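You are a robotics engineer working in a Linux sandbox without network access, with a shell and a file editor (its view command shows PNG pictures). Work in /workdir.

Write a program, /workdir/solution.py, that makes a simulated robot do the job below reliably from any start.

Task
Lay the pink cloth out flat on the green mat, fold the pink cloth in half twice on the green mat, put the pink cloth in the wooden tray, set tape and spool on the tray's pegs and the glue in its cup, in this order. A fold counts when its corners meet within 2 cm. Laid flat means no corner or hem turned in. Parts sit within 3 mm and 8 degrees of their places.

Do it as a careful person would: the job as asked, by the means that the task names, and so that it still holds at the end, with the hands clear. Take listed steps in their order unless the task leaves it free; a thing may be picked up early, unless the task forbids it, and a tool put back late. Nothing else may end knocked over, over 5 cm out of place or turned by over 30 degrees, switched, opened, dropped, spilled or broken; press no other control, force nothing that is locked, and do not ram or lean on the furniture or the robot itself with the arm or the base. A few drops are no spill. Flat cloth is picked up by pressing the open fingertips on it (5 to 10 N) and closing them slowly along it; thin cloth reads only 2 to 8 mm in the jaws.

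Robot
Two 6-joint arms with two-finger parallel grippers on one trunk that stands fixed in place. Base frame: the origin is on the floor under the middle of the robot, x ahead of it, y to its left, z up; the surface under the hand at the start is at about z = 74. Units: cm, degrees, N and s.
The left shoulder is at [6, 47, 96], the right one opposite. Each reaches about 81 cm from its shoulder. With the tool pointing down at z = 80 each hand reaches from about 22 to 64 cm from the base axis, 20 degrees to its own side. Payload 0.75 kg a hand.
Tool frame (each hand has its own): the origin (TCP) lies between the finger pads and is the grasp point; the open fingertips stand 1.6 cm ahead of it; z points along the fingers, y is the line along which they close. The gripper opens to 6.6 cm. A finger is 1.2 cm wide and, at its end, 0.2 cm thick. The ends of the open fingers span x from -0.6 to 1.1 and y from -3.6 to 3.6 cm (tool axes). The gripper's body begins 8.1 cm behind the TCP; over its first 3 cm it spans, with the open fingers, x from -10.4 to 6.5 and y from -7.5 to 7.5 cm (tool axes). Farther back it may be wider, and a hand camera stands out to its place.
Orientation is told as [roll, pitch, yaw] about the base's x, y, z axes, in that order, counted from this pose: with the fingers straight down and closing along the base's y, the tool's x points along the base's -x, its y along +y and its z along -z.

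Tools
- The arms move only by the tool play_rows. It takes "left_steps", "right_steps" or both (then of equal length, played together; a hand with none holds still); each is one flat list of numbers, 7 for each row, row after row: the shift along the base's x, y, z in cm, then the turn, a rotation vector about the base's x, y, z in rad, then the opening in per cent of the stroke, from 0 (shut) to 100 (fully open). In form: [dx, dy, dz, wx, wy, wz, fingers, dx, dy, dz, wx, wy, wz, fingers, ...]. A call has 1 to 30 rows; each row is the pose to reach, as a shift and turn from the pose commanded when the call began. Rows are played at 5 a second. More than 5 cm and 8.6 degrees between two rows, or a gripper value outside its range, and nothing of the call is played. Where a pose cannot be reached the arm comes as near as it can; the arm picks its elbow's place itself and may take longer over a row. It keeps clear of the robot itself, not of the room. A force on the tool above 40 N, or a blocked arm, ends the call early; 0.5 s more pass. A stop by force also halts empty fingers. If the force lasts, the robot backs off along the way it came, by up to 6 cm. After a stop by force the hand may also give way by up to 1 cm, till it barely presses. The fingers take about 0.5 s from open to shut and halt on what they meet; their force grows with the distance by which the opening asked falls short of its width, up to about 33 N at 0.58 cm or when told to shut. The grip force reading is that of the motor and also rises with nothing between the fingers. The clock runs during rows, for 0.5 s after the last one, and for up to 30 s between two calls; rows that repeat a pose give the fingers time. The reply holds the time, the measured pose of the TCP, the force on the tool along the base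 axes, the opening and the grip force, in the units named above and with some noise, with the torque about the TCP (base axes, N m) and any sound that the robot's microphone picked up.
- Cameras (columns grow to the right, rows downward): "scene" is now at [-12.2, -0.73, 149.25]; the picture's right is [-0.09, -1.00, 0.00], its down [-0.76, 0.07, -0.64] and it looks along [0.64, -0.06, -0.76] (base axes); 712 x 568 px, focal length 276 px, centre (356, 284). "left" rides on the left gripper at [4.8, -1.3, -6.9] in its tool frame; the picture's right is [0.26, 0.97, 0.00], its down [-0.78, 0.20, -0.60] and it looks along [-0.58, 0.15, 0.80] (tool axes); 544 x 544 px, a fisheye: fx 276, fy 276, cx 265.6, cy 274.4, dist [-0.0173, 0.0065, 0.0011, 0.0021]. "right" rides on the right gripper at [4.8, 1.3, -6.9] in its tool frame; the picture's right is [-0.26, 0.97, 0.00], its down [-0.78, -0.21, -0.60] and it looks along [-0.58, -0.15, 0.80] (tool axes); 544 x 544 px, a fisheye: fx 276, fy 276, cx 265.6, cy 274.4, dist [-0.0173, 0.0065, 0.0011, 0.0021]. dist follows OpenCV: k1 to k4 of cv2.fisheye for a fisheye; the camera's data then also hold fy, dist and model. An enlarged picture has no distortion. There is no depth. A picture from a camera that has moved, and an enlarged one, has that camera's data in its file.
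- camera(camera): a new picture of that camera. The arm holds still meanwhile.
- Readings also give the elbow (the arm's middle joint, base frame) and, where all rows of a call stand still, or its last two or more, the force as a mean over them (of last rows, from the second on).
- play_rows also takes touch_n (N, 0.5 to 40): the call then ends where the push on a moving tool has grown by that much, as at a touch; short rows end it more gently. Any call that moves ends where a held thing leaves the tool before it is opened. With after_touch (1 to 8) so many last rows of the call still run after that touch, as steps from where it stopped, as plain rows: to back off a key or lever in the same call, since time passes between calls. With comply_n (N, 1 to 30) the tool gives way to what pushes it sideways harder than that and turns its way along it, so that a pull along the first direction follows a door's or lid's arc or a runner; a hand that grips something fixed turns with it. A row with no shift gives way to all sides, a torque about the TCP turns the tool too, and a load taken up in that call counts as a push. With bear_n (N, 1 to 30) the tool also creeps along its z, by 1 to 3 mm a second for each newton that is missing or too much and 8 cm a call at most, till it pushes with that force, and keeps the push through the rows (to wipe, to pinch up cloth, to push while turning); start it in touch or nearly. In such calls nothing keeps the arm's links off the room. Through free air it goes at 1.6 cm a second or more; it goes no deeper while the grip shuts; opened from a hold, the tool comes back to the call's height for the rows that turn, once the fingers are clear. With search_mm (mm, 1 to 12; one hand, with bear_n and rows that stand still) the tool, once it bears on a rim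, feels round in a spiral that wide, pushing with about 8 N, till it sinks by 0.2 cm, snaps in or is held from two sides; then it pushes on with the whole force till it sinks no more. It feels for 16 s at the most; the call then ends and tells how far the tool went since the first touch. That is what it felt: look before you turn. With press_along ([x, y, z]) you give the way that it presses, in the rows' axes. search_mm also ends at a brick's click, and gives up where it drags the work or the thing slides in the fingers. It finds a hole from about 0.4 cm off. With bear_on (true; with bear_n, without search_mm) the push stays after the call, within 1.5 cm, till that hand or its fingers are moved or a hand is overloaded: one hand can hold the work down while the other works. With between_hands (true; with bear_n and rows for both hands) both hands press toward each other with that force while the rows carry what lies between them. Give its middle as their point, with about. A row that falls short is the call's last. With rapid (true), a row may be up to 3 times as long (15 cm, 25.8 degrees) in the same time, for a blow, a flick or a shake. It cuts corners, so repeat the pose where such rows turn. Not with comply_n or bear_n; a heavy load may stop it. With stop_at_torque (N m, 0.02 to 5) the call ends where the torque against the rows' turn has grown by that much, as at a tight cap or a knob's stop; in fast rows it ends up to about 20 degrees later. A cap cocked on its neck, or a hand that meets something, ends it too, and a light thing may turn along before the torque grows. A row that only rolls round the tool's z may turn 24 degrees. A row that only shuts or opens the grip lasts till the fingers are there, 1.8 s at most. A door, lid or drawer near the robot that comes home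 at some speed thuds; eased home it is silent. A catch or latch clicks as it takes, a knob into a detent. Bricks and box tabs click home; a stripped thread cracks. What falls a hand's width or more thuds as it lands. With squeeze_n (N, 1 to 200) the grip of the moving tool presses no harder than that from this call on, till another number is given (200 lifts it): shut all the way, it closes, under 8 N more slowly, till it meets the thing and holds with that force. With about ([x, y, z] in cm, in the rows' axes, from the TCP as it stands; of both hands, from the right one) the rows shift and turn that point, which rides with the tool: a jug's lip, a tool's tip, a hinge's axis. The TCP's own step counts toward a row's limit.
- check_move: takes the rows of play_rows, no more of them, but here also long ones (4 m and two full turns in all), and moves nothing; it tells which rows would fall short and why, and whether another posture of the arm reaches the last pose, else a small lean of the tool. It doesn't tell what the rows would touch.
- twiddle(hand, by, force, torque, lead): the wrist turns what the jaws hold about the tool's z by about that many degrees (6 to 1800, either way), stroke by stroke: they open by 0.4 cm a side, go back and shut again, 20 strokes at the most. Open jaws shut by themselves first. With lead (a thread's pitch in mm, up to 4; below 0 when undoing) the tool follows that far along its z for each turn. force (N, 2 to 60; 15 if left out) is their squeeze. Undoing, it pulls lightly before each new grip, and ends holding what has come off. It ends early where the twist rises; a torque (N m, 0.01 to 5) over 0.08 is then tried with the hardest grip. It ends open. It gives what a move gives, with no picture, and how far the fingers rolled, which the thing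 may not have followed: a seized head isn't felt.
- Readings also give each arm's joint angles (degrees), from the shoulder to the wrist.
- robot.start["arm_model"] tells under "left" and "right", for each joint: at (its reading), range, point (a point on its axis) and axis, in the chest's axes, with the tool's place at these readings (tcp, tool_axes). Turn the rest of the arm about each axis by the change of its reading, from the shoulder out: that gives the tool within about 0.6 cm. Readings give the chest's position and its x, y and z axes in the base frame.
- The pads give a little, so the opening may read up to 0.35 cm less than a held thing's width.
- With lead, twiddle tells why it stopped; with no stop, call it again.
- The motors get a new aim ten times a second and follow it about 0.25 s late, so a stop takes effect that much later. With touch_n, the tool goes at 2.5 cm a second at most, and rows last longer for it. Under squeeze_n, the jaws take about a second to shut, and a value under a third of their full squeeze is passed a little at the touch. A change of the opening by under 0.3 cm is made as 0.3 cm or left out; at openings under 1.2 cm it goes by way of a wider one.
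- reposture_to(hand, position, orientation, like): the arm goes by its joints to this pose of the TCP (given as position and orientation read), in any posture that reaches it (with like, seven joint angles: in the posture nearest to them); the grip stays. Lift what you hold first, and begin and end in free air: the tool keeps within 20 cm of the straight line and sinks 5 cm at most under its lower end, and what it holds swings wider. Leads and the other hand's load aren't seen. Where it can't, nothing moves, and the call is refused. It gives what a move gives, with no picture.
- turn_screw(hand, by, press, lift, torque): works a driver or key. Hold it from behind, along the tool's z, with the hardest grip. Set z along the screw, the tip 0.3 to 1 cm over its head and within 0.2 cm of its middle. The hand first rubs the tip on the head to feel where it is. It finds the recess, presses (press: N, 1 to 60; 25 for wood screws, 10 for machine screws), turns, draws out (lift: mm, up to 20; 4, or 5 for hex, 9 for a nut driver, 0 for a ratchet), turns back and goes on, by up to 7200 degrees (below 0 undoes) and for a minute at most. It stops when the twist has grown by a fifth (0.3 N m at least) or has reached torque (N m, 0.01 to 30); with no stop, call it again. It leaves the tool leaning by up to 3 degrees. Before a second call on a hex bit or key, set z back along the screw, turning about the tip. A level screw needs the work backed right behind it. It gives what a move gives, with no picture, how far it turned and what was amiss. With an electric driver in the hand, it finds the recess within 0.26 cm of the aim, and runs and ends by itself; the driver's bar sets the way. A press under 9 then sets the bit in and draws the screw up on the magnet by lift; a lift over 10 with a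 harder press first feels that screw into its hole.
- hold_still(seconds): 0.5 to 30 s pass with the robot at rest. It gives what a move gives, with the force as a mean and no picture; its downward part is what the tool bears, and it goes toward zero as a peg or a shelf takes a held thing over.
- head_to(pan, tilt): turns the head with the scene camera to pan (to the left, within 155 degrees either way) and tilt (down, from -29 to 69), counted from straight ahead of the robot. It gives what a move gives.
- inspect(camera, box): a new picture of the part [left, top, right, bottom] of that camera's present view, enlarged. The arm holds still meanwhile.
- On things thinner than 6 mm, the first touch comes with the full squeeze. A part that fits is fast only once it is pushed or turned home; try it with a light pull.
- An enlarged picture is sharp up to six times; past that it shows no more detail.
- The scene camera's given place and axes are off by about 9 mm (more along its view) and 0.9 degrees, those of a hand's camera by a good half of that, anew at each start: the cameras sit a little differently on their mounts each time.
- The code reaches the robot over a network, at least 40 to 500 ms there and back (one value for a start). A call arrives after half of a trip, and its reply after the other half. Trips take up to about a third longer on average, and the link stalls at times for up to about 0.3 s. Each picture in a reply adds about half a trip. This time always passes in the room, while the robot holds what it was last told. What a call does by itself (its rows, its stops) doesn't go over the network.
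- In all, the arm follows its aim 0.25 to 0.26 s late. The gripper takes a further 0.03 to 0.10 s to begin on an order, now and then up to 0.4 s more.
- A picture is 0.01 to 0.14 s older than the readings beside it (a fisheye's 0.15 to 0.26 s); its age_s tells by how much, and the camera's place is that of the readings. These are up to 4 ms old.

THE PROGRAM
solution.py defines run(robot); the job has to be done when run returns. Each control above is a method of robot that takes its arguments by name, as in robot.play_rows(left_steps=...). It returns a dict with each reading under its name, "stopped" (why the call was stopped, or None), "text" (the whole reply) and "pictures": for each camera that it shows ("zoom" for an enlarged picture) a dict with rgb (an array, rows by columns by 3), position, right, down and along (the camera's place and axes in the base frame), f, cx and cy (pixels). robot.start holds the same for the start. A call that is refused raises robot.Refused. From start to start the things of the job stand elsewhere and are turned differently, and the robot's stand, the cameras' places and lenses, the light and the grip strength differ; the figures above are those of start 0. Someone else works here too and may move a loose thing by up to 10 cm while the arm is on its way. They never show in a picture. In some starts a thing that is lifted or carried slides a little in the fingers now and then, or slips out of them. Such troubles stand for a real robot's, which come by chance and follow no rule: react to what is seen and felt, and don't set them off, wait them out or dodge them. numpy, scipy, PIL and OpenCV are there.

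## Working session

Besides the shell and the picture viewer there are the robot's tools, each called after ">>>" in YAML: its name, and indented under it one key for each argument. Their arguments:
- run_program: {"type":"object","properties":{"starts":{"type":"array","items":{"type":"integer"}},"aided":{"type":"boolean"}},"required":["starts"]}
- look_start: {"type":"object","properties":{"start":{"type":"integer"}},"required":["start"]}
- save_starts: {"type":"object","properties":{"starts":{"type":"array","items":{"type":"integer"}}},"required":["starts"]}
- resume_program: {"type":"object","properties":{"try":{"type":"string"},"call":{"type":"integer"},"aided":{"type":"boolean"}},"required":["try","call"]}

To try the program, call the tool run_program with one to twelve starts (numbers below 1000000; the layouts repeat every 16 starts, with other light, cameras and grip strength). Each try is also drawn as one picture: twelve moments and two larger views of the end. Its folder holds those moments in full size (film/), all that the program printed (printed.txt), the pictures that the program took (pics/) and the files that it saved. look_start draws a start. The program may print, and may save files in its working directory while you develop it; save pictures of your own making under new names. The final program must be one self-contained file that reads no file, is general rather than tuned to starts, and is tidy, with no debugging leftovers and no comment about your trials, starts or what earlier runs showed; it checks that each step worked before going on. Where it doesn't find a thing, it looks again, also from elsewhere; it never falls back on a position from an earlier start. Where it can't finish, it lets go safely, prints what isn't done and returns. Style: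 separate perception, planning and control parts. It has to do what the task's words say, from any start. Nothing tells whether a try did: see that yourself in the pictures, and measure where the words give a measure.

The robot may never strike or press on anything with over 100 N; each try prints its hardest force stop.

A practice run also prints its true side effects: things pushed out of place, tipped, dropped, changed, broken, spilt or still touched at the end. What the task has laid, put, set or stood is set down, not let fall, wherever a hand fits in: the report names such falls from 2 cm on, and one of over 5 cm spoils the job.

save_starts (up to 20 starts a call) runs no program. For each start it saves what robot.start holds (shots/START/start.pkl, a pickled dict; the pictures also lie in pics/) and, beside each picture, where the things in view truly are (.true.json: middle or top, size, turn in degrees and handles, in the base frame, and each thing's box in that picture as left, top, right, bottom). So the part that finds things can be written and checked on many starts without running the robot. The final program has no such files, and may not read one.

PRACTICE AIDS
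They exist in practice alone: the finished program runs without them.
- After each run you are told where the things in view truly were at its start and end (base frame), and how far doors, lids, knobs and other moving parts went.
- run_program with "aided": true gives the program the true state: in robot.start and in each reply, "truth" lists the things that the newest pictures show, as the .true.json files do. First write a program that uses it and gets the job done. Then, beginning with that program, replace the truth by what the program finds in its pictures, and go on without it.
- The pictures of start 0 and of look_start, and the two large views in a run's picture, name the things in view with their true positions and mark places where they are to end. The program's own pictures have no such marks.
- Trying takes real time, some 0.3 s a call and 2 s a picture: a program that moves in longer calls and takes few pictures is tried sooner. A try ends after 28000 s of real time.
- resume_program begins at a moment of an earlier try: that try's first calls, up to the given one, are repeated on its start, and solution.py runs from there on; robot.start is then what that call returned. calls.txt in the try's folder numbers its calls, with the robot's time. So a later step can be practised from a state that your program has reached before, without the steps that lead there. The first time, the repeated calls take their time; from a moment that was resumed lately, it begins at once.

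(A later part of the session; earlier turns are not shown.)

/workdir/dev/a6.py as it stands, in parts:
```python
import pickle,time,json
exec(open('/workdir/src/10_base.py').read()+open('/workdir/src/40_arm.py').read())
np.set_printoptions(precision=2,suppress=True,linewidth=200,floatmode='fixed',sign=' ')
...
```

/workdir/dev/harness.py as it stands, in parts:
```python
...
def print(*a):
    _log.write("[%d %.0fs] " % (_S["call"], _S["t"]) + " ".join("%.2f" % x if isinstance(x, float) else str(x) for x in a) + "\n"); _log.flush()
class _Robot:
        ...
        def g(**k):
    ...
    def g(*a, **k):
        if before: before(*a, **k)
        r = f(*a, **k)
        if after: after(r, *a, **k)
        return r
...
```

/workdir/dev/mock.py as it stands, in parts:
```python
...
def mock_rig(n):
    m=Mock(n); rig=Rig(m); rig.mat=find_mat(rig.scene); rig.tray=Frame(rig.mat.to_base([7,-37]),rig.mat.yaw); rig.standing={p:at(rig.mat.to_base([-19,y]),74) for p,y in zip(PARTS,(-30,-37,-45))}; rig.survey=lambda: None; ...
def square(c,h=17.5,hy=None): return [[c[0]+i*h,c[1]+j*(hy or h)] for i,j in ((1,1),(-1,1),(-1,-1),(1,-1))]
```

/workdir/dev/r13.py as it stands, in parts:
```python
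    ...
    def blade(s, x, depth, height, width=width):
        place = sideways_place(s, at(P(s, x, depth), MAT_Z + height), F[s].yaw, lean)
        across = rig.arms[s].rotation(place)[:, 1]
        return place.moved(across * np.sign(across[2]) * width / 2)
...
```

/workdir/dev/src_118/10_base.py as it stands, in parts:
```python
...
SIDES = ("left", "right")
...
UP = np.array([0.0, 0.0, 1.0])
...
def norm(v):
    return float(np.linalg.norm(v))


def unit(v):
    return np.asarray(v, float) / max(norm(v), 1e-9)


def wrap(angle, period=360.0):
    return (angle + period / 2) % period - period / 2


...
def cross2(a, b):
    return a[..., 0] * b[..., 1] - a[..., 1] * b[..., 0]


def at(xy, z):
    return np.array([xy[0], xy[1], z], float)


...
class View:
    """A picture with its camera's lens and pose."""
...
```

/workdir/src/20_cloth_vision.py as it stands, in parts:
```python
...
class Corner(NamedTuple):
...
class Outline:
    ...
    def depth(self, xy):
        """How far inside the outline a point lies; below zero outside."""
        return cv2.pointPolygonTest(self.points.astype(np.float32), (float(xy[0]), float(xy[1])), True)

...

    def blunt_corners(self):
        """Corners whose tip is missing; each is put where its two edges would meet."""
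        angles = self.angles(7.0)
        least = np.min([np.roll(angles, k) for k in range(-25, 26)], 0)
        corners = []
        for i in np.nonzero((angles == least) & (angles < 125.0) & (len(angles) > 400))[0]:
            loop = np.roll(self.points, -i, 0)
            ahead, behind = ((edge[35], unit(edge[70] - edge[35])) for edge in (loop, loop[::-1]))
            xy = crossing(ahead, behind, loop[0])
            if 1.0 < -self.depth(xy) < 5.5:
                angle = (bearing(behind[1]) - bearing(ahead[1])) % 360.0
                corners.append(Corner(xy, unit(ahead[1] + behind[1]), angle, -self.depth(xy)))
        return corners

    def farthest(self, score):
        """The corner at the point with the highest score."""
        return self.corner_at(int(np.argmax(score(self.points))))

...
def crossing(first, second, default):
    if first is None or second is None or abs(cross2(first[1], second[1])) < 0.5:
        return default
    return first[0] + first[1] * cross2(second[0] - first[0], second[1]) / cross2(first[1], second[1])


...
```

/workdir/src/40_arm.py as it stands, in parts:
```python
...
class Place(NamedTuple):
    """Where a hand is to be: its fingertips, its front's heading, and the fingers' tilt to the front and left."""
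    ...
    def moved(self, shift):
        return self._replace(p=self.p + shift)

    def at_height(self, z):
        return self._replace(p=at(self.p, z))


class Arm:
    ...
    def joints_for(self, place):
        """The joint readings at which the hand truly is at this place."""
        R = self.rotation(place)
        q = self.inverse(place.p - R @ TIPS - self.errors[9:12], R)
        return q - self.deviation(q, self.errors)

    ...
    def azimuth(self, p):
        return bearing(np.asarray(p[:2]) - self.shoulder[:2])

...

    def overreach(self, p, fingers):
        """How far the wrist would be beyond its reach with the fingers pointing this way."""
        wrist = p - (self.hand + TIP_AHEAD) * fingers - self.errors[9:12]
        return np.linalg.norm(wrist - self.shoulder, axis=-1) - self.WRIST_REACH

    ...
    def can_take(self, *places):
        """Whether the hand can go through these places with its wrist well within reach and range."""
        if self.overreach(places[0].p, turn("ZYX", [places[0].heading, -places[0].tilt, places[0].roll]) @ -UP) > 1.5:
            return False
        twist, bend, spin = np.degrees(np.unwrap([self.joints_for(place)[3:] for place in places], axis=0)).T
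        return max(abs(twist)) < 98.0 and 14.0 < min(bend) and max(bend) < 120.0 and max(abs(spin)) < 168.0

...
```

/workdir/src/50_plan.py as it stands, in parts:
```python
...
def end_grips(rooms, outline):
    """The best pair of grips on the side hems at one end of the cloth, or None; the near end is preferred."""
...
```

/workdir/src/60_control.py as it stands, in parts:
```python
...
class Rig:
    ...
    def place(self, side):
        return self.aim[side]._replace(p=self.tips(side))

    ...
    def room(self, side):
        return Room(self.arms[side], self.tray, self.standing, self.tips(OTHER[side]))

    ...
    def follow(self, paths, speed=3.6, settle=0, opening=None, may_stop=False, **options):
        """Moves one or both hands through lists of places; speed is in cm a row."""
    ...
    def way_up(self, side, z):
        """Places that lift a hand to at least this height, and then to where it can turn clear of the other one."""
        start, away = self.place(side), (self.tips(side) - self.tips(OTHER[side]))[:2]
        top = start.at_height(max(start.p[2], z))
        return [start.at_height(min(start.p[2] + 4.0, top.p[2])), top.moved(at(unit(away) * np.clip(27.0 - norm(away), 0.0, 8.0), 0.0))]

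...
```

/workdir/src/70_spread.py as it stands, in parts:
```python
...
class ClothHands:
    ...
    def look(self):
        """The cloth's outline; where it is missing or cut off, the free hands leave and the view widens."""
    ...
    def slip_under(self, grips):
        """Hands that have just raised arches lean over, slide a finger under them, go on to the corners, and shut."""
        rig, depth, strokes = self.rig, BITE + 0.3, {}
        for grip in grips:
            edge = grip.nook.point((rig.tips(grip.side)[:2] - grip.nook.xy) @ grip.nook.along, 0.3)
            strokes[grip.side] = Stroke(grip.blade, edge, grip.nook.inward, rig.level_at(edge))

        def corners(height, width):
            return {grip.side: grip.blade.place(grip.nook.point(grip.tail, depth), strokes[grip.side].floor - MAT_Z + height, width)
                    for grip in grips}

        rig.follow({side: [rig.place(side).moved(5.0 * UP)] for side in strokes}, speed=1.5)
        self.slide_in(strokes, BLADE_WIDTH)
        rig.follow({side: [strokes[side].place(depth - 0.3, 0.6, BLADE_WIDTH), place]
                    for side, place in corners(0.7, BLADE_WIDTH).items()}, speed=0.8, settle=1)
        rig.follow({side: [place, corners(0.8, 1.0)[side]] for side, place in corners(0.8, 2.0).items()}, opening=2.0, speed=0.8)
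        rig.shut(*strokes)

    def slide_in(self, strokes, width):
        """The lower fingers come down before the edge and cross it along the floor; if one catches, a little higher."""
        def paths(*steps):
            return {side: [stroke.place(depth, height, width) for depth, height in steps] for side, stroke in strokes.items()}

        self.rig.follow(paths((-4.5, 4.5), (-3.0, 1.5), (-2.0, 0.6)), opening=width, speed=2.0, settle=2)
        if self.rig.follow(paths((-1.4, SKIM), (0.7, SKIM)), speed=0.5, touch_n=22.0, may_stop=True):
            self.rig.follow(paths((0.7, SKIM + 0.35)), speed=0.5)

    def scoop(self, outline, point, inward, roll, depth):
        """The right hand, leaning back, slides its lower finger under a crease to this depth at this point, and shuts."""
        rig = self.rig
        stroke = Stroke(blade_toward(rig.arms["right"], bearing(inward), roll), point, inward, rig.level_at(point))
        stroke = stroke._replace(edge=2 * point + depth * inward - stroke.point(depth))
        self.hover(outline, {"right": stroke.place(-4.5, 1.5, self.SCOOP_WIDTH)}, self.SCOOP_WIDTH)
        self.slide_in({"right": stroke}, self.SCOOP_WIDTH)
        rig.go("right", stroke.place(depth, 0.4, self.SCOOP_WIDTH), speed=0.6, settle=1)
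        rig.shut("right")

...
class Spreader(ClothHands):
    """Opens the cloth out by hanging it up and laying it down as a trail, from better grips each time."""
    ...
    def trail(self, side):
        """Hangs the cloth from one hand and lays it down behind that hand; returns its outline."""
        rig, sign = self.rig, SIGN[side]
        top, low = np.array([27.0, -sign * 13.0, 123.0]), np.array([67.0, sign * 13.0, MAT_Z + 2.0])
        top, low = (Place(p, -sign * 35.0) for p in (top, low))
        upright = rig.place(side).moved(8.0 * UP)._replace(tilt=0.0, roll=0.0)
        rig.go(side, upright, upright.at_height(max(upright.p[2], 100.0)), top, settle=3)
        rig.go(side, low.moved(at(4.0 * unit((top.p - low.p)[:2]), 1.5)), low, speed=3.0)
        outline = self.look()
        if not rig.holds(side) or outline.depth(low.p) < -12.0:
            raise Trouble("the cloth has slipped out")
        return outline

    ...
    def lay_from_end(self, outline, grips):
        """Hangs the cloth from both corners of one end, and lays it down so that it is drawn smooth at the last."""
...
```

```bash
cd /workdir; python3 - <<'EOF'
def sub(path, old, new, count=1):
    s=open(path).read(); assert s.count(old)>=1, (path, old[:60]); open(path,'w').write(s.replace(old,new,count))
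sub('src/40_arm.py',"max(abs(twist)) < 98.0","max(abs(twist)) < 110.0")
sub('src/70_spread.py','''        rig.follow({side: [rig.place(side).moved(5.0 * UP)] for side in strokes}, speed=1.5)
''','''        rig.follow({side: [rig.place(side).moved(4.0 * UP), stroke.place(-3.0, 5.0, 0.0)._replace(roll=stroke.blade.roll / 5)]
                    for side, stroke in strokes.items()}, speed=1.5)
''')
sub('src/70_spread.py',"paths((-4.5, 4.5), (-3.0, 1.5), (-2.0, 0.6))","paths((-3.5, 2.5), (-2.0, 0.6))")
sub('src/70_spread.py',"stroke.place(-4.5, 1.5, self.SCOOP_WIDTH)","stroke.place(-3.5, 0.0, self.SCOOP_WIDTH)")
sub('src/60_control.py',"top = start.at_height(max(start.p[2], z))","top = Place(at(start.p, max(start.p[2], z)), start.heading)")
EOF
cat > /tmp/t.py <<'EOF'
exec(open('/workdir/dev/mock.py').read())
m,rig=mock_rig(0); rig.scene=View(m.start['pictures']['scene']); sp=Spreader(rig,False)
def G(g): return g and (g.side, "B%+d/%d" % (g.blade.roll, g.blade.heading) if g.blade else "P", g.stand.p[:2], round(g.stand.heading), round(g.stand.tilt), round(float(g.cost), 1), round(g.tail,1))
rooms=lambda: {s:rig.room(s) for s in SIDES}
for poly in ([[64,15],[36,15],[29,9],[29,-20],[64,-20]], [[64,15],[29,15],[29,-16],[38,-20],[64,-20]], [[64,15],[34,15],[29,10],[29,-14],[35,-20],[64,-20]],square((47,-2))):
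    m.poly=poly; o=sp.look(); print(o.blunt_corners()); g=end_grips(rooms(),o); print(g and [G(x) for x in g]); m.t=0; sp.lay_from_end(o,g); print(m.t,m.worst)
EOF
python3 /tmp/t.py | cut -c1-400; python3 dev/t7.py 2>&1 | grep -v "^(" | cut -c1-200 | head -16; dev/build.sh f1
```

```text
[]
[('left', 'B-45/0', array([58.33, 12.33]), -91, 26, 1.0, np.float64(2.0)), ('right', 'B+45/-2', array([ 58.67, -17.05]), 88, 14, 0.7, np.float64(2.0))]
48.9 {}
[Corner(xy=array([ 29.07, -17.47]), inward=array([0.77, 0.63]), angle=103.21282349737287, cut=1.1196851539863621)]
[('left', 'B-45/0', array([58.48, 12.34]), -90, 26, 1.0, np.float64(2.0)), ('right', 'B+45/-2', array([ 58.72, -17.12]), 87, 14, 0.7, np.float64(2.0))]
48.9 {}
[]
[('left', 'B-45/0', array([58.33, 12.33]), -91, 26, 1.0, np.float64(2.0)), ('right', 'B+45/-2', array([ 58.72, -17.12]), 87, 14, 0.7, np.float64(2.0))]
48.3 {}
[]
[('left', 'B-45/0', array([34.99, 13.2 ]), -89, 0, 0.2, np.float64(2.0)), ('right', 'B+45/-1', array([ 35.27, -17.04]), 89, 0, 0.3, np.float64(2.0))]
62.5 {('left', np.float64(30.0), np.float64(15.0), np.float64(75.0)): (0.0, array([ -36.,   44.,  116., -104.,   36.,   59.])), ('right', np.float64(30.0), np.float64(-15.0), np.float64(75.0)): (0.0, array([ 31.,  41., 120., 100.,  38., -60.])), ('right', np.float64(30.0), np.float64(-20.0), np.float64(75.0)): (0.0, array([ 30.,  42., 121., 101.,  39., -63.]))}
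Frame(origin=array([ 50.1 , -10.95]), yaw=0.0)
[35.31 35.39 35.34 35.22] 0.23188409229836643
lay_from_end ok 63 0.3s {('left', np.float64(30.0), np.float64(5.0), np.float64(80.0)): (0.0, array([ -45.,   43.,  105., -101.,   29.,   46.])), ('left', np.float64(30.0), np.float64(5.0), np.float64
[('left', 'B-45/14', array([59.4 ,  6.78]), -75, 32, 2.0), ('right', 'B+45/0', array([ 59.31, -22.92]), 90, 4, 0.5)]
lay_from_end ok 49 0.3s {}
find_diagonal TROUBLE the cloth has slipped out
find_end TROUBLE the cloth has slipped out
fold_once ok 56 0.6s {('left', np.float64(30.0), np.float64(10.0), np.float64(75.0)): (0.0, array([ -44.,   47.,  107., -101.,   32.,   50.]))}
0.6878565305421169
turn_strip ok 19 0.2s {}
0.8900280718748697
fold_again ok 69 0.6s {('left', np.float64(30.0), np.float64(5.0), np.float64(75.0)): (0.0, array([ -48.,   49.,  101., -101.,   29.,   44.]))}
1.0402241156363132
take_packet ok 12 0.1s {}
draw_into ok 14 0.1s {}
fetch ok 7 0.0s {}
```

```bash
cd /workdir; python3 - <<'EOF'
def sub(path, old, new, count=1):
    s=open(path).read(); assert s.count(old)>=1, (path, old[:60]); open(path,'w').write(s.replace(old,new,count))
p='src/20_cloth_vision.py'
s=open(p).read()
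a=s.index('    def blunt_corners'); b=s.index('    def farthest')
s=s[:a]+'''    def blunt_corners(self):
        """Corners whose tip is missing; each is put where its two long edges would meet."""
        polygon = cv2.approxPolyDP(cv2.convexHull(self.points.astype(np.float32)), 0.8, True)[:, 0].astype(float)
        edges = [(a, b) for a, b in zip(polygon, np.roll(polygon, -1, 0)) if norm(b - a) > 11.0]
        corners = []
        for (before, end), (start, after) in zip(edges, edges[1:] + edges[:1]):
            ahead, behind = unit(after - start), unit(before - end)
            xy = crossing((start, ahead), (end, behind), end)
            if 1.0 < -self.depth(xy) < 5.5 and cross2(ahead, behind) > 0.85:
                corners.append(Corner(xy, unit(ahead + behind), math.degrees(math.acos(ahead @ behind)), -self.depth(xy)))
        return corners

'''+s[b:]
open(p,'w').write(s)
EOF
cat >> /tmp/t.py <<'EOF'
f=rig.follow
def spy(paths,**k):
    t=m.t; r=f(paths,**k); print(round(m.t-t,1),{s:(p[-1].p,round(p[-1].heading),round(p[-1].roll)) for s,p in paths.items()}); return r
rig.follow=spy; sp.lay_from_end(o,g)
EOF
python3 /tmp/t.py | cut -c1-300
```

```text
[Corner(xy=array([28.67, 15.19]), inward=array([ 0.71, -0.71]), angle=89.85895943957723, cut=4.650940742775127)]
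[('left', 'B-45/3', array([38.68, 11.93]), -87, 0, 0.2, np.float64(5.9)), ('right', 'B+45/0', array([ 34.31, -17.7 ]), 90, 0, 0.3, np.float64(2.0))]
62.5 {('right', np.float64(30.0), np.float64(-15.0), np.float64(80.0)): (0.0, array([ 32.,  38., 122., 100.,  38., -61.])), ('right', np.float64(30.0), np.float64(-20.0), np.float64(75.0)): (0.0, array([ 30.,  41., 123., 101.,  39., -65.]))}
[]
[('left', 'B-45/0', array([58.48, 12.34]), -90, 26, 1.0, np.float64(2.0)), ('right', 'B+45/-2', array([ 58.72, -17.12]), 87, 14, 0.7, np.float64(2.0))]
48.9 {('right', np.float64(30.0), np.float64(-15.0), np.float64(80.0)): (0.0, array([ 32.,  38., 122., 100.,  38., -61.])), ('right', np.float64(30.0), np.float64(-20.0), np.float64(75.0)): (0.0, array([ 30.,  41., 123., 101.,  39., -65.]))}
[Corner(xy=array([28.94, 15.08]), inward=array([ 0.71, -0.71]), angle=90.33755345188429, cut=3.521786581291388), Corner(xy=array([ 28.89, -19.97]), inward=array([0.71, 0.71]), angle=90.10161919620019, cut=4.127965049626278)]
[('left', 'B-45/0', array([58.33, 12.33]), -91, 26, 1.0, np.float64(2.0)), ('right', 'B+45/-2', array([ 58.72, -17.12]), 87, 14, 0.7, np.float64(2.0))]
48.3 {('right', np.float64(30.0), np.float64(-15.0), np.float64(80.0)): (0.0, array([ 32.,  38., 122., 100.,  38., -61.])), ('right', np.float64(30.0), np.float64(-20.0), np.float64(75.0)): (0.0, array([ 30.,  41., 123., 101.,  39., -65.]))}
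[]
[('left', 'B-45/0', array([34.99, 13.2 ]), -89, 0, 0.2, np.float64(2.0)), ('right', 'B+45/-1', array([ 35.27, -17.04]), 89, 0, 0.3, np.float64(2.0))]
62.5 {('right', np.float64(30.0), np.float64(-15.0), np.float64(80.0)): (0.0, array([ 32.,  38., 122., 100.,  38., -61.])), ('right', np.float64(30.0), np.float64(-20.0), np.float64(75.0)): (0.0, array([ 30.,  42., 121., 101.,  39., -63.])), ('left', np.float64(30.0), np.float64(15.0), np.float64(75
4.1 {'left': (array([34.99, 13.2 , 77.2 ]), -89, 0), 'right': (array([ 35.27, -17.04,  77.2 ]), 89, 0)}
1.3 {'left': (array([34.99, 13.2 , 74.7 ]), -89, 0), 'right': (array([ 35.27, -17.04,  74.7 ]), 89, 0)}
4.1 {'left': (array([37.38, 18.33, 79.  ]), 1, -9), 'right': (array([ 37.61, -22.38,  79.2 ]), -1, 9)}
2.7 {'left': (array([36.63, 15.83, 76.08]), 1, -45), 'right': (array([ 36.88, -19.88,  76.28]), -1, 45)}
2.3 {'left': (array([34.55, 13.1 , 75.58]), 1, -45), 'right': (array([ 34.82, -17.14,  75.78]), -1, 45)}
2.1 {'left': (array([31.51, 11.37, 76.18]), 1, -45), 'right': (array([ 31.8 , -15.39,  76.38]), -1, 45)}
1.3 {'left': (array([31.5 , 12.5 , 75.15]), 1, -45), 'right': (array([ 31.78, -16.52,  75.35]), -1, 45)}
4.9 {'left': (array([ 31.6 ,   6.81, 110.7 ]), 90, 0), 'right': (array([ 31.6 , -22.71, 110.7 ]), -90, 0)}
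2.3 {'left': (array([ 25.1 ,   7.15, 110.2 ]), 90, 0), 'right': (array([ 25.1 , -23.05, 110.2 ]), -90, 0)}
8.6 {'left': (array([62.1 ,  7.15, 77.2 ]), 166, 43), 'right': (array([ 62.1 , -23.05,  77.2 ]), -166, -43)}
1.1 {'left': (array([62.6 ,  7.15, 76.  ]), 166, 43), 'right': (array([ 62.6 , -23.05,  76.  ]), -166, -43)}
2.3 {'left': (array([61.48, 13.06, 81.98]), 166, 43), 'right': (array([ 62.64, -28.67,  81.95]), -166, -43)}
19.3 {'left': (array([ 32.74,  43.25, 102.  ]), -8, 0), 'right': (array([ 32.74, -43.23, 102.  ]), 8, 0)}
```

```bash
cd /workdir; python3 - <<'EOF'
def sub(path, old, new, count=1):
    s=open(path).read(); assert s.count(old)>=1, (path, old[:60]); open(path,'w').write(s.replace(old,new,count))
sub('src/40_arm.py','''    def overreach(self, p, fingers):''','''    def upright(self, place):
        """The place with the fingers turned straight down, and its heading kept as far as the last joint allows."""
        last = math.degrees(self.joints_for(place)[5])
        spin = wrap(self.spin(place.p, place.heading) + last) - last
        return Place(place.p, self.azimuth(place.p) + np.clip(spin, -self.MOST_SPIN, self.MOST_SPIN))

    def overreach(self, p, fingers):''')
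sub('src/60_control.py',"top = Place(at(start.p, max(start.p[2], z)), start.heading)","top = self.arms[side].upright(start).at_height(max(start.p[2], z))")
sub('src/70_spread.py',"upright = rig.place(side).moved(8.0 * UP)._replace(tilt=0.0, roll=0.0)","upright = rig.arms[side].upright(rig.place(side)).moved(8.0 * UP)")
EOF
python3 /tmp/t.py | cut -c1-200 | tail -4;  python3 dev/t7.py 2>&1 | grep -v "^(" | cut -c1-100 | head -16; dev/build.sh f1
```

```text
8.6 {'left': (array([62.1 ,  7.15, 77.2 ]), 166, 43), 'right': (array([ 62.1 , -23.05,  77.2 ]), -166, -43)}
1.1 {'left': (array([62.6 ,  7.15, 76.  ]), 166, 43), 'right': (array([ 62.6 , -23.05,  76.  ]), -166, -43)}
2.3 {'left': (array([61.48, 13.06, 81.98]), 166, 43), 'right': (array([ 62.64, -28.67,  81.95]), -166, -43)}
7.8 {'left': (array([ 32.74,  43.25, 102.  ]), -8, 0), 'right': (array([ 32.74, -43.23, 102.  ]), 8, 0)}
Frame(origin=array([ 50.1 , -10.95]), yaw=0.0)
[35.31 35.39 35.34 35.22] 0.23188409229836643
lay_from_end ok 51 0.3s {('left', np.float64(30.0), np.float64(5.0), np.float64(80.0)): (0.0, array(
[('left', 'B-45/14', array([59.4 ,  6.78]), -75, 32, 2.0), ('right', 'B+45/0', array([ 59.31, -22.92
lay_from_end ok 49 0.3s {}
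find_diagonal TROUBLE the cloth has slipped out
find_end TROUBLE the cloth has slipped out
fold_once ok 45 0.5s {('left', np.float64(30.0), np.float64(10.0), np.float64(75.0)): (0.0, array([ 
0.6878565305421169
turn_strip ok 19 0.2s {}
0.8900280718748697
fold_again ok 58 0.6s {('left', np.float64(30.0), np.float64(5.0), np.float64(75.0)): (0.0, array([ 
1.0402241156363132
take_packet ok 12 0.1s {}
draw_into ok 14 0.1s {}
fetch ok 7 0.0s {}
```

>>> run_program:
  starts: [4,5,6,7,8,9,10,11,12,13,14,15]
  aided: true

```text
start 4: the program ran to its end; ended at 536 s after 273 calls; force stops 0; side effects: none; picture: runs/119_start4/film.png
truly, at the start (base frame, cm): pink cloth middle [44.1, 36.0, 76.5], its own corners [[38.2, 45.6, 74.2], [38.7, 35.5, 74.1], [34.3, 26.9, 74.1], [50.5, 38.9, 74.0]], 27% lying open; green mat top [44.0, -5.0, 74.2], turned -90.0 degrees; wooden tray top [51.0, -42.0, 74.5], turned -90.0 degrees; narrow green tape roll middle [25.0, -32.5, 74.8], turned -180.0 degrees; copper wire spool middle [23.3, -39.9, 76.0], turned 179.0 degrees; small white glue bottle middle [24.5, -50.5, 78.7], turned 43.0 degrees; wooden tray middle [46.5, -42.0, 75.7], turned -90.0 degrees
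truly, at the end (base frame, cm): pink cloth middle [45.2, -12.9, 75.9], its own corners [[43.3, 2.0, 74.3], [42.4, -7.3, 74.4], [53.7, -13.2, 74.3], [54.3, -13.5, 75.5]], 23% lying open; green mat top [44.0, -5.0, 74.2], turned -90.0 degrees; wooden tray top [50.9, -42.1, 74.5], turned -90.0 degrees; narrow green tape roll middle [33.6, -33.9, 75.3], turned 165.0 degrees; copper wire spool middle [33.5, -42.1, 76.5], turned 179.0 degrees; small white glue bottle middle [33.5, -50.1, 79.2], turned 43.0 degrees; wooden tray middle [46.4, -42.1, 75.7], turned -90.0 degrees

start 5: the program ran to its end; ended at 768 s after 292 calls; force stops 1, the hardest at 45 N; side effects: none; picture: runs/119_start5/film.png
truly, at the start (base frame, cm): pink cloth middle [38.0, 35.4, 76.5], its own corners [[31.1, 45.6, 74.8], [32.3, 35.2, 76.5], [29.1, 24.3, 75.2], [49.7, 37.7, 74.1]], 27% lying open; green mat top [44.0, -5.0, 74.2], turned -90.0 degrees; wooden tray top [51.0, -42.0, 74.5], turned -90.0 degrees; narrow green tape roll middle [24.4, -36.3, 74.8], turned 173.0 degrees; copper wire spool middle [24.1, -59.1, 76.0], turned -120.0 degrees; small white glue bottle middle [24.8, -43.7, 78.7], turned 142.0 degrees; wooden tray middle [46.5, -42.0, 75.7], turned -90.0 degrees
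truly, at the end (base frame, cm): pink cloth middle [65.1, -0.2, 75.3], its own corners [[63.2, 9.7, 74.5], [60.3, -16.3, 74.6], [65.7, 9.8, 74.5], [59.3, 15.9, 76.7]], 25% lying open; green mat top [44.0, -5.0, 74.2], turned -90.0 degrees; wooden tray top [50.9, -42.1, 74.5], turned -90.0 degrees; narrow green tape roll middle [24.4, -36.3, 74.8], turned 173.0 degrees; copper wire spool middle [24.1, -59.1, 76.0], turned -120.0 degrees; small white glue bottle middle [24.8, -43.7, 78.7], turned 142.0 degrees; wooden tray middle [46.4, -42.1, 75.7], turned -90.0 degrees

start 6: the program ran to its end; ended at 766 s after 302 calls; force stops 1, the hardest at 40 N; side effects: none; picture: runs/119_start6/film.png
truly, at the start (base frame, cm): pink cloth middle [49.2, 29.6, 76.6], its own corners [[41.3, 37.7, 74.5], [43.7, 28.7, 74.2], [40.0, 22.9, 76.0], [56.9, 32.6, 74.1]], 23% lying open; green mat top [49.0, -10.0, 74.2], turned -90.0 degrees; wooden tray top [56.0, -47.0, 74.5], turned -90.0 degrees; narrow green tape roll middle [30.2, -39.7, 74.8], turned -180.0 degrees; copper wire spool middle [30.4, -46.4, 76.0], turned 176.0 degrees; small white glue bottle middle [28.7, -62.5, 78.7], turned 161.0 degrees; wooden tray middle [51.5, -47.0, 75.7], turned -90.0 degrees
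truly, at the end (base frame, cm): pink cloth middle [44.4, -3.5, 74.4], its own corners [[61.7, 2.3, 74.5], [28.1, 6.7, 75.3], [29.6, 7.2, 74.3], [64.2, 0.5, 74.4]], 50% lying open; green mat top [49.0, -10.0, 74.2], turned -90.0 degrees; wooden tray top [55.9, -47.3, 74.5], turned -90.0 degrees; narrow green tape roll middle [30.2, -39.7, 74.8], turned -180.0 degrees; copper wire spool middle [30.4, -46.4, 76.0], turned 176.0 degrees; small white glue bottle middle [28.7, -62.5, 78.7], turned 161.0 degrees; wooden tray middle [51.4, -47.3, 75.7], turned -90.0 degrees

start 7: the program ran to its end; ended at 627 s after 245 calls; force stops 0; side effects: none; picture: runs/119_start7/film.png
truly, at the start (base frame, cm): pink cloth middle [47.5, 32.1, 76.5], its own corners [[36.7, 33.5, 74.3], [43.6, 27.7, 74.1], [43.6, 23.8, 74.6], [50.9, 37.3, 74.1]], 20% lying open; green mat top [49.0, -10.0, 74.2], turned -90.0 degrees; wooden tray top [56.0, -47.0, 74.5], turned -90.0 degrees; narrow green tape roll middle [29.9, -39.7, 74.8], turned -175.0 degrees; copper wire spool middle [30.6, -46.9, 76.0], turned 172.0 degrees; small white glue bottle middle [30.0, -54.9, 78.7], turned -167.0 degrees; wooden tray middle [51.5, -47.0, 75.7], turned -90.0 degrees
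truly, at the end (base frame, cm): pink cloth middle [58.3, -7.8, 74.8], its own corners [[54.0, -23.3, 74.3], [60.1, -14.6, 74.4], [60.2, 16.5, 75.5], [59.2, -15.0, 75.8]], 37% lying open; green mat top [49.0, -10.0, 74.2], turned -90.0 degrees; wooden tray top [56.0, -47.0, 74.5], turned -90.0 degrees; narrow green tape roll middle [29.9, -39.7, 74.8], turned -175.0 degrees; copper wire spool middle [30.6, -46.9, 76.0], turned 172.0 degrees; small white glue bottle middle [30.0, -54.9, 78.7], turned -167.0 degrees; wooden tray middle [51.5, -47.0, 75.7], turned -90.0 degrees

start 8: the program ran to its end; ended at 535 s after 264 calls; force stops 0; side effects: none; picture: runs/119_start8/film.png
truly, at the start (base frame, cm): pink cloth middle [53.9, 31.2, 76.5], its own corners [[45.2, 40.0, 74.8], [48.9, 30.3, 75.6], [44.3, 20.4, 75.1], [58.6, 35.4, 75.2]], 24% lying open; green mat top [49.0, -10.0, 74.2], turned -90.0 degrees; wooden tray top [56.0, -47.0, 74.5], turned -90.0 degrees; narrow green tape roll middle [29.6, -40.5, 74.8], turned 172.0 degrees; copper wire spool middle [29.0, -49.8, 76.0], turned -179.0 degrees; small white glue bottle middle [30.4, -55.7, 78.7], turned -61.0 degrees; wooden tray middle [51.5, -47.0, 75.7], turned -90.0 degrees
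truly, at the end (base frame, cm): pink cloth middle [55.0, -46.7, 75.0], its own corners [[63.3, -37.9, 74.6], [63.7, -38.9, 74.6], [65.1, -40.9, 74.6], [63.6, -40.6, 74.7]], 27% lying open; green mat top [49.0, -10.0, 74.2], turned -90.0 degrees; wooden tray top [55.3, -46.9, 74.5], turned -91.0 degrees; narrow green tape roll middle [38.1, -38.4, 75.3], turned 169.0 degrees; copper wire spool middle [38.0, -46.5, 76.5], turned -90.0 degrees; small white glue bottle middle [37.8, -54.5, 79.2], turned -63.0 degrees; wooden tray middle [50.8, -46.8, 75.7], turned -91.0 degrees

start 9: the program ran to its end; ended at 625 s after 239 calls; force stops 0; side effects: none; picture: runs/119_start9/film.png
truly, at the start (base frame, cm): pink cloth middle [45.2, 39.9, 76.3], its own corners [[34.0, 44.1, 74.2], [43.3, 36.9, 74.1], [43.8, 32.3, 77.2], [51.1, 48.9, 74.1]], 26% lying open; green mat top [44.0, -5.0, 74.2], turned -90.0 degrees; wooden tray top [51.0, -42.0, 74.5], turned -90.0 degrees; narrow green tape roll middle [24.6, -33.8, 74.8], turned -164.0 degrees; copper wire spool middle [24.6, -42.4, 76.0], turned 148.0 degrees; small white glue bottle middle [23.8, -52.7, 78.7], turned -32.0 degrees; wooden tray middle [46.5, -42.0, 75.7], turned -90.0 degrees
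truly, at the end (base frame, cm): pink cloth middle [47.5, 0.2, 74.3], its own corners [[66.6, -16.2, 74.3], [33.4, -16.2, 74.3], [28.7, 16.4, 74.3], [62.2, 16.8, 76.1]], 99% lying open; green mat top [44.0, -5.0, 74.2], turned -90.0 degrees; wooden tray top [50.8, -42.6, 74.5], turned -91.0 degrees; narrow green tape roll middle [24.6, -33.8, 74.8], turned -164.0 degrees; copper wire spool middle [24.6, -42.4, 76.0], turned 148.0 degrees; small white glue bottle middle [23.8, -52.7, 78.7], turned -32.0 degrees; wooden tray middle [46.3, -42.5, 75.7], turned -91.0 degrees

start 10: the program ran to its end; ended at 646 s after 273 calls; force stops 4, the hardest at 40 N; side effects: none; picture: runs/119_start10/film.png
truly, at the start (base frame, cm): pink cloth middle [56.3, 28.9, 76.4], its own corners [[45.7, 35.5, 74.3], [50.3, 27.9, 75.8], [50.6, 16.2, 74.1], [67.4, 33.9, 74.1]], 28% lying open; green mat top [49.0, -10.0, 74.2], turned -90.0 degrees; wooden tray top [56.0, -47.0, 74.5], turned -90.0 degrees; narrow green tape roll middle [28.9, -38.6, 74.8], turned -180.0 degrees; copper wire spool middle [29.8, -46.6, 76.0], turned 174.0 degrees; small white glue bottle middle [29.4, -64.0, 78.7], turned 61.0 degrees; wooden tray middle [51.5, -47.0, 75.7], turned -90.0 degrees
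truly, at the end (base frame, cm): pink cloth middle [56.1, -48.5, 74.9], its own corners [[63.5, -40.6, 74.6], [65.1, -41.6, 74.6], [64.3, -39.3, 74.8], [66.1, -41.8, 74.6]], 27% lying open; green mat top [49.0, -10.0, 74.2], turned -90.0 degrees; wooden tray top [56.0, -47.1, 74.5], turned -90.0 degrees; narrow green tape roll middle [28.9, -38.6, 74.8], turned -180.0 degrees; copper wire spool middle [29.8, -46.6, 76.0], turned 174.0 degrees; small white glue bottle middle [29.4, -64.0, 78.7], turned 61.0 degrees; wooden tray middle [51.5, -47.1, 75.7], turned -90.0 degrees

start 11: the program ran to its end; ended at 625 s after 243 calls; force stops 0; side effects: none; picture: runs/119_start11/film.png
truly, at the start (base frame, cm): pink cloth middle [43.0, 37.2, 76.3], its own corners [[36.2, 46.3, 74.1], [37.0, 36.9, 74.1], [33.9, 26.6, 74.8], [50.1, 39.8, 74.1]], 25% lying open; green mat top [44.0, -5.0, 74.2], turned -90.0 degrees; wooden tray top [51.0, -42.0, 74.5], turned -90.0 degrees; narrow green tape roll middle [24.5, -34.2, 74.8], turned -173.0 degrees; copper wire spool middle [24.7, -44.7, 76.0], turned 174.0 degrees; small white glue bottle middle [33.7, -58.9, 78.7], turned -114.0 degrees; wooden tray middle [46.5, -42.0, 75.7], turned -90.0 degrees
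truly, at the end (base frame, cm): pink cloth middle [43.7, -11.1, 76.0], its own corners [[42.0, -5.4, 74.3], [38.1, 1.0, 74.6], [51.0, -8.0, 76.0], [50.9, -7.3, 75.2]], 21% lying open; green mat top [44.0, -5.0, 74.2], turned -90.0 degrees; wooden tray top [50.9, -42.2, 74.5], turned -90.0 degrees; narrow green tape roll middle [24.5, -34.2, 74.8], turned -173.0 degrees; copper wire spool middle [24.7, -44.7, 76.0], turned 174.0 degrees; small white glue bottle middle [33.7, -58.9, 78.7], turned -114.0 degrees; wooden tray middle [46.4, -42.2, 75.7], turned -90.0 degrees

start 12: the program ran to its end; ended at 671 s after 262 calls; force stops 4, the hardest at 43 N; side effects: none; picture: runs/119_start12/film.png
truly, at the start (base frame, cm): pink cloth middle [42.6, 32.0, 76.5], its own corners [[31.5, 36.3, 75.1], [39.2, 29.0, 74.1], [38.2, 22.7, 77.0], [45.8, 38.4, 78.7]], 23% lying open; green mat top [49.0, -10.0, 74.2], turned -90.0 degrees; wooden tray top [56.0, -47.0, 74.5], turned -90.0 degrees; narrow green tape roll middle [29.6, -39.4, 74.8], turned 173.0 degrees; copper wire spool middle [27.9, -46.4, 76.0], turned -172.0 degrees; small white glue bottle middle [28.0, -57.4, 78.7], turned 175.0 degrees; wooden tray middle [51.5, -47.0, 75.7], turned -90.0 degrees
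truly, at the end (base frame, cm): pink cloth middle [57.0, -6.8, 75.2], its own corners [[49.2, -15.2, 75.7], [47.9, -5.7, 74.3], [44.6, -9.8, 74.3], [61.5, 5.9, 74.3]], 28% lying open; green mat top [49.0, -10.0, 74.2], turned -90.0 degrees; wooden tray top [56.0, -47.0, 74.5], turned -90.0 degrees; narrow green tape roll middle [29.6, -39.4, 74.8], turned 173.0 degrees; copper wire spool middle [27.9, -46.4, 76.0], turned -172.0 degrees; small white glue bottle middle [28.0, -57.4, 78.7], turned 175.0 degrees; wooden tray middle [51.5, -47.0, 75.7], turned -90.0 degrees

start 13: the program ran to its end; ended at 748 s after 327 calls; force stops 1, the hardest at 40 N; side effects: none; picture: runs/119_start13/film.png
truly, at the start (base frame, cm): pink cloth middle [45.5, 39.6, 76.3], its own corners [[35.1, 45.5, 74.1], [41.1, 36.2, 74.1], [40.8, 34.7, 74.1], [56.1, 44.1, 74.1]], 24% lying open; green mat top [44.0, -5.0, 74.2], turned -90.0 degrees; wooden tray top [51.0, -42.0, 74.5], turned -90.0 degrees; narrow green tape roll middle [23.8, -33.1, 74.8], turned -180.0 degrees; copper wire spool middle [25.6, -44.1, 76.0], turned -165.0 degrees; small white glue bottle middle [26.5, -59.4, 78.7], turned 53.0 degrees; wooden tray middle [46.5, -42.0, 75.7], turned -90.0 degrees
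truly, at the end (base frame, cm): pink cloth middle [30.2, -1.4, 76.4], its own corners [[24.4, -3.7, 75.3], [27.4, 10.9, 74.3], [34.5, 4.9, 74.3], [36.3, -9.2, 77.0]], 20% lying open; green mat top [44.0, -5.0, 74.2], turned -90.0 degrees; wooden tray top [50.9, -42.2, 74.5], turned -90.0 degrees; narrow green tape roll middle [23.8, -33.1, 74.8], turned -180.0 degrees; copper wire spool middle [25.6, -44.1, 76.0], turned -165.0 degrees; small white glue bottle middle [26.5, -59.4, 78.7], turned 53.0 degrees; wooden tray middle [46.4, -42.2, 75.7], turned -90.0 degrees

start 14: the program ran to its end; ended at 881 s after 358 calls; force stops 1, the hardest at 40 N; side effects: none; picture: runs/119_start14/film.png
truly, at the start (base frame, cm): pink cloth middle [46.5, 30.4, 76.5], its own corners [[34.7, 35.0, 74.9], [42.2, 26.0, 74.1], [43.6, 16.8, 74.1], [52.6, 37.8, 74.1]], 27% lying open; green mat top [49.0, -10.0, 74.2], turned -90.0 degrees; wooden tray top [56.0, -47.0, 74.5], turned -90.0 degrees; narrow green tape roll middle [29.3, -39.3, 74.8], turned 167.0 degrees; copper wire spool middle [29.3, -46.8, 76.0], turned -179.0 degrees; small white glue bottle middle [29.6, -58.2, 78.7], turned -163.0 degrees; wooden tray middle [51.5, -47.0, 75.7], turned -90.0 degrees
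truly, at the end (base frame, cm): pink cloth middle [45.8, -12.1, 76.8], its own corners [[51.4, -14.3, 74.5], [47.1, -4.2, 74.7], [50.6, -19.3, 74.3], [43.8, -10.9, 74.2]], 17% lying open; green mat top [49.0, -10.0, 74.2], turned -90.0 degrees; wooden tray top [56.0, -47.1, 74.5], turned -90.0 degrees; narrow green tape roll middle [29.3, -39.3, 74.8], turned 167.0 degrees; copper wire spool middle [29.3, -46.8, 76.0], turned -179.0 degrees; small white glue bottle middle [29.6, -58.2, 78.7], turned -163.0 degrees; wooden tray middle [51.5, -47.1, 75.7], turned -90.0 degrees

start 15: the program ran to its end; ended at 731 s after 273 calls; force stops 0; side effects: none; picture: runs/119_start15/film.png
truly, at the start (base frame, cm): pink cloth middle [37.5, 35.7, 76.3], its own corners [[27.5, 41.8, 74.1], [32.5, 32.8, 74.1], [30.8, 29.3, 74.3], [44.0, 41.3, 74.1]], 23% lying open; green mat top [44.0, -5.0, 74.2], turned -90.0 degrees; wooden tray top [51.0, -42.0, 74.5], turned -90.0 degrees; narrow green tape roll middle [24.9, -32.8, 74.8], turned 179.0 degrees; copper wire spool middle [25.3, -39.8, 76.0], turned -165.0 degrees; small white glue bottle middle [25.2, -52.0, 78.7], turned 154.0 degrees; wooden tray middle [46.5, -42.0, 75.7], turned -90.0 degrees
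truly, at the end (base frame, cm): pink cloth middle [46.2, -4.2, 74.4], its own corners [[54.2, -21.3, 75.4], [54.1, 11.9, 76.4], [54.8, 12.9, 74.9], [53.4, -21.5, 75.2]], 51% lying open; green mat top [44.0, -5.0, 74.2], turned -90.0 degrees; wooden tray top [51.0, -42.1, 74.5], turned -90.0 degrees; narrow green tape roll middle [24.9, -32.8, 74.8], turned 179.0 degrees; copper wire spool middle [25.3, -39.8, 76.0], turned -165.0 degrees; small white glue bottle middle [25.2, -52.0, 78.7], turned 154.0 degrees; wooden tray middle [46.5, -42.0, 75.7], turned -90.0 degrees
```

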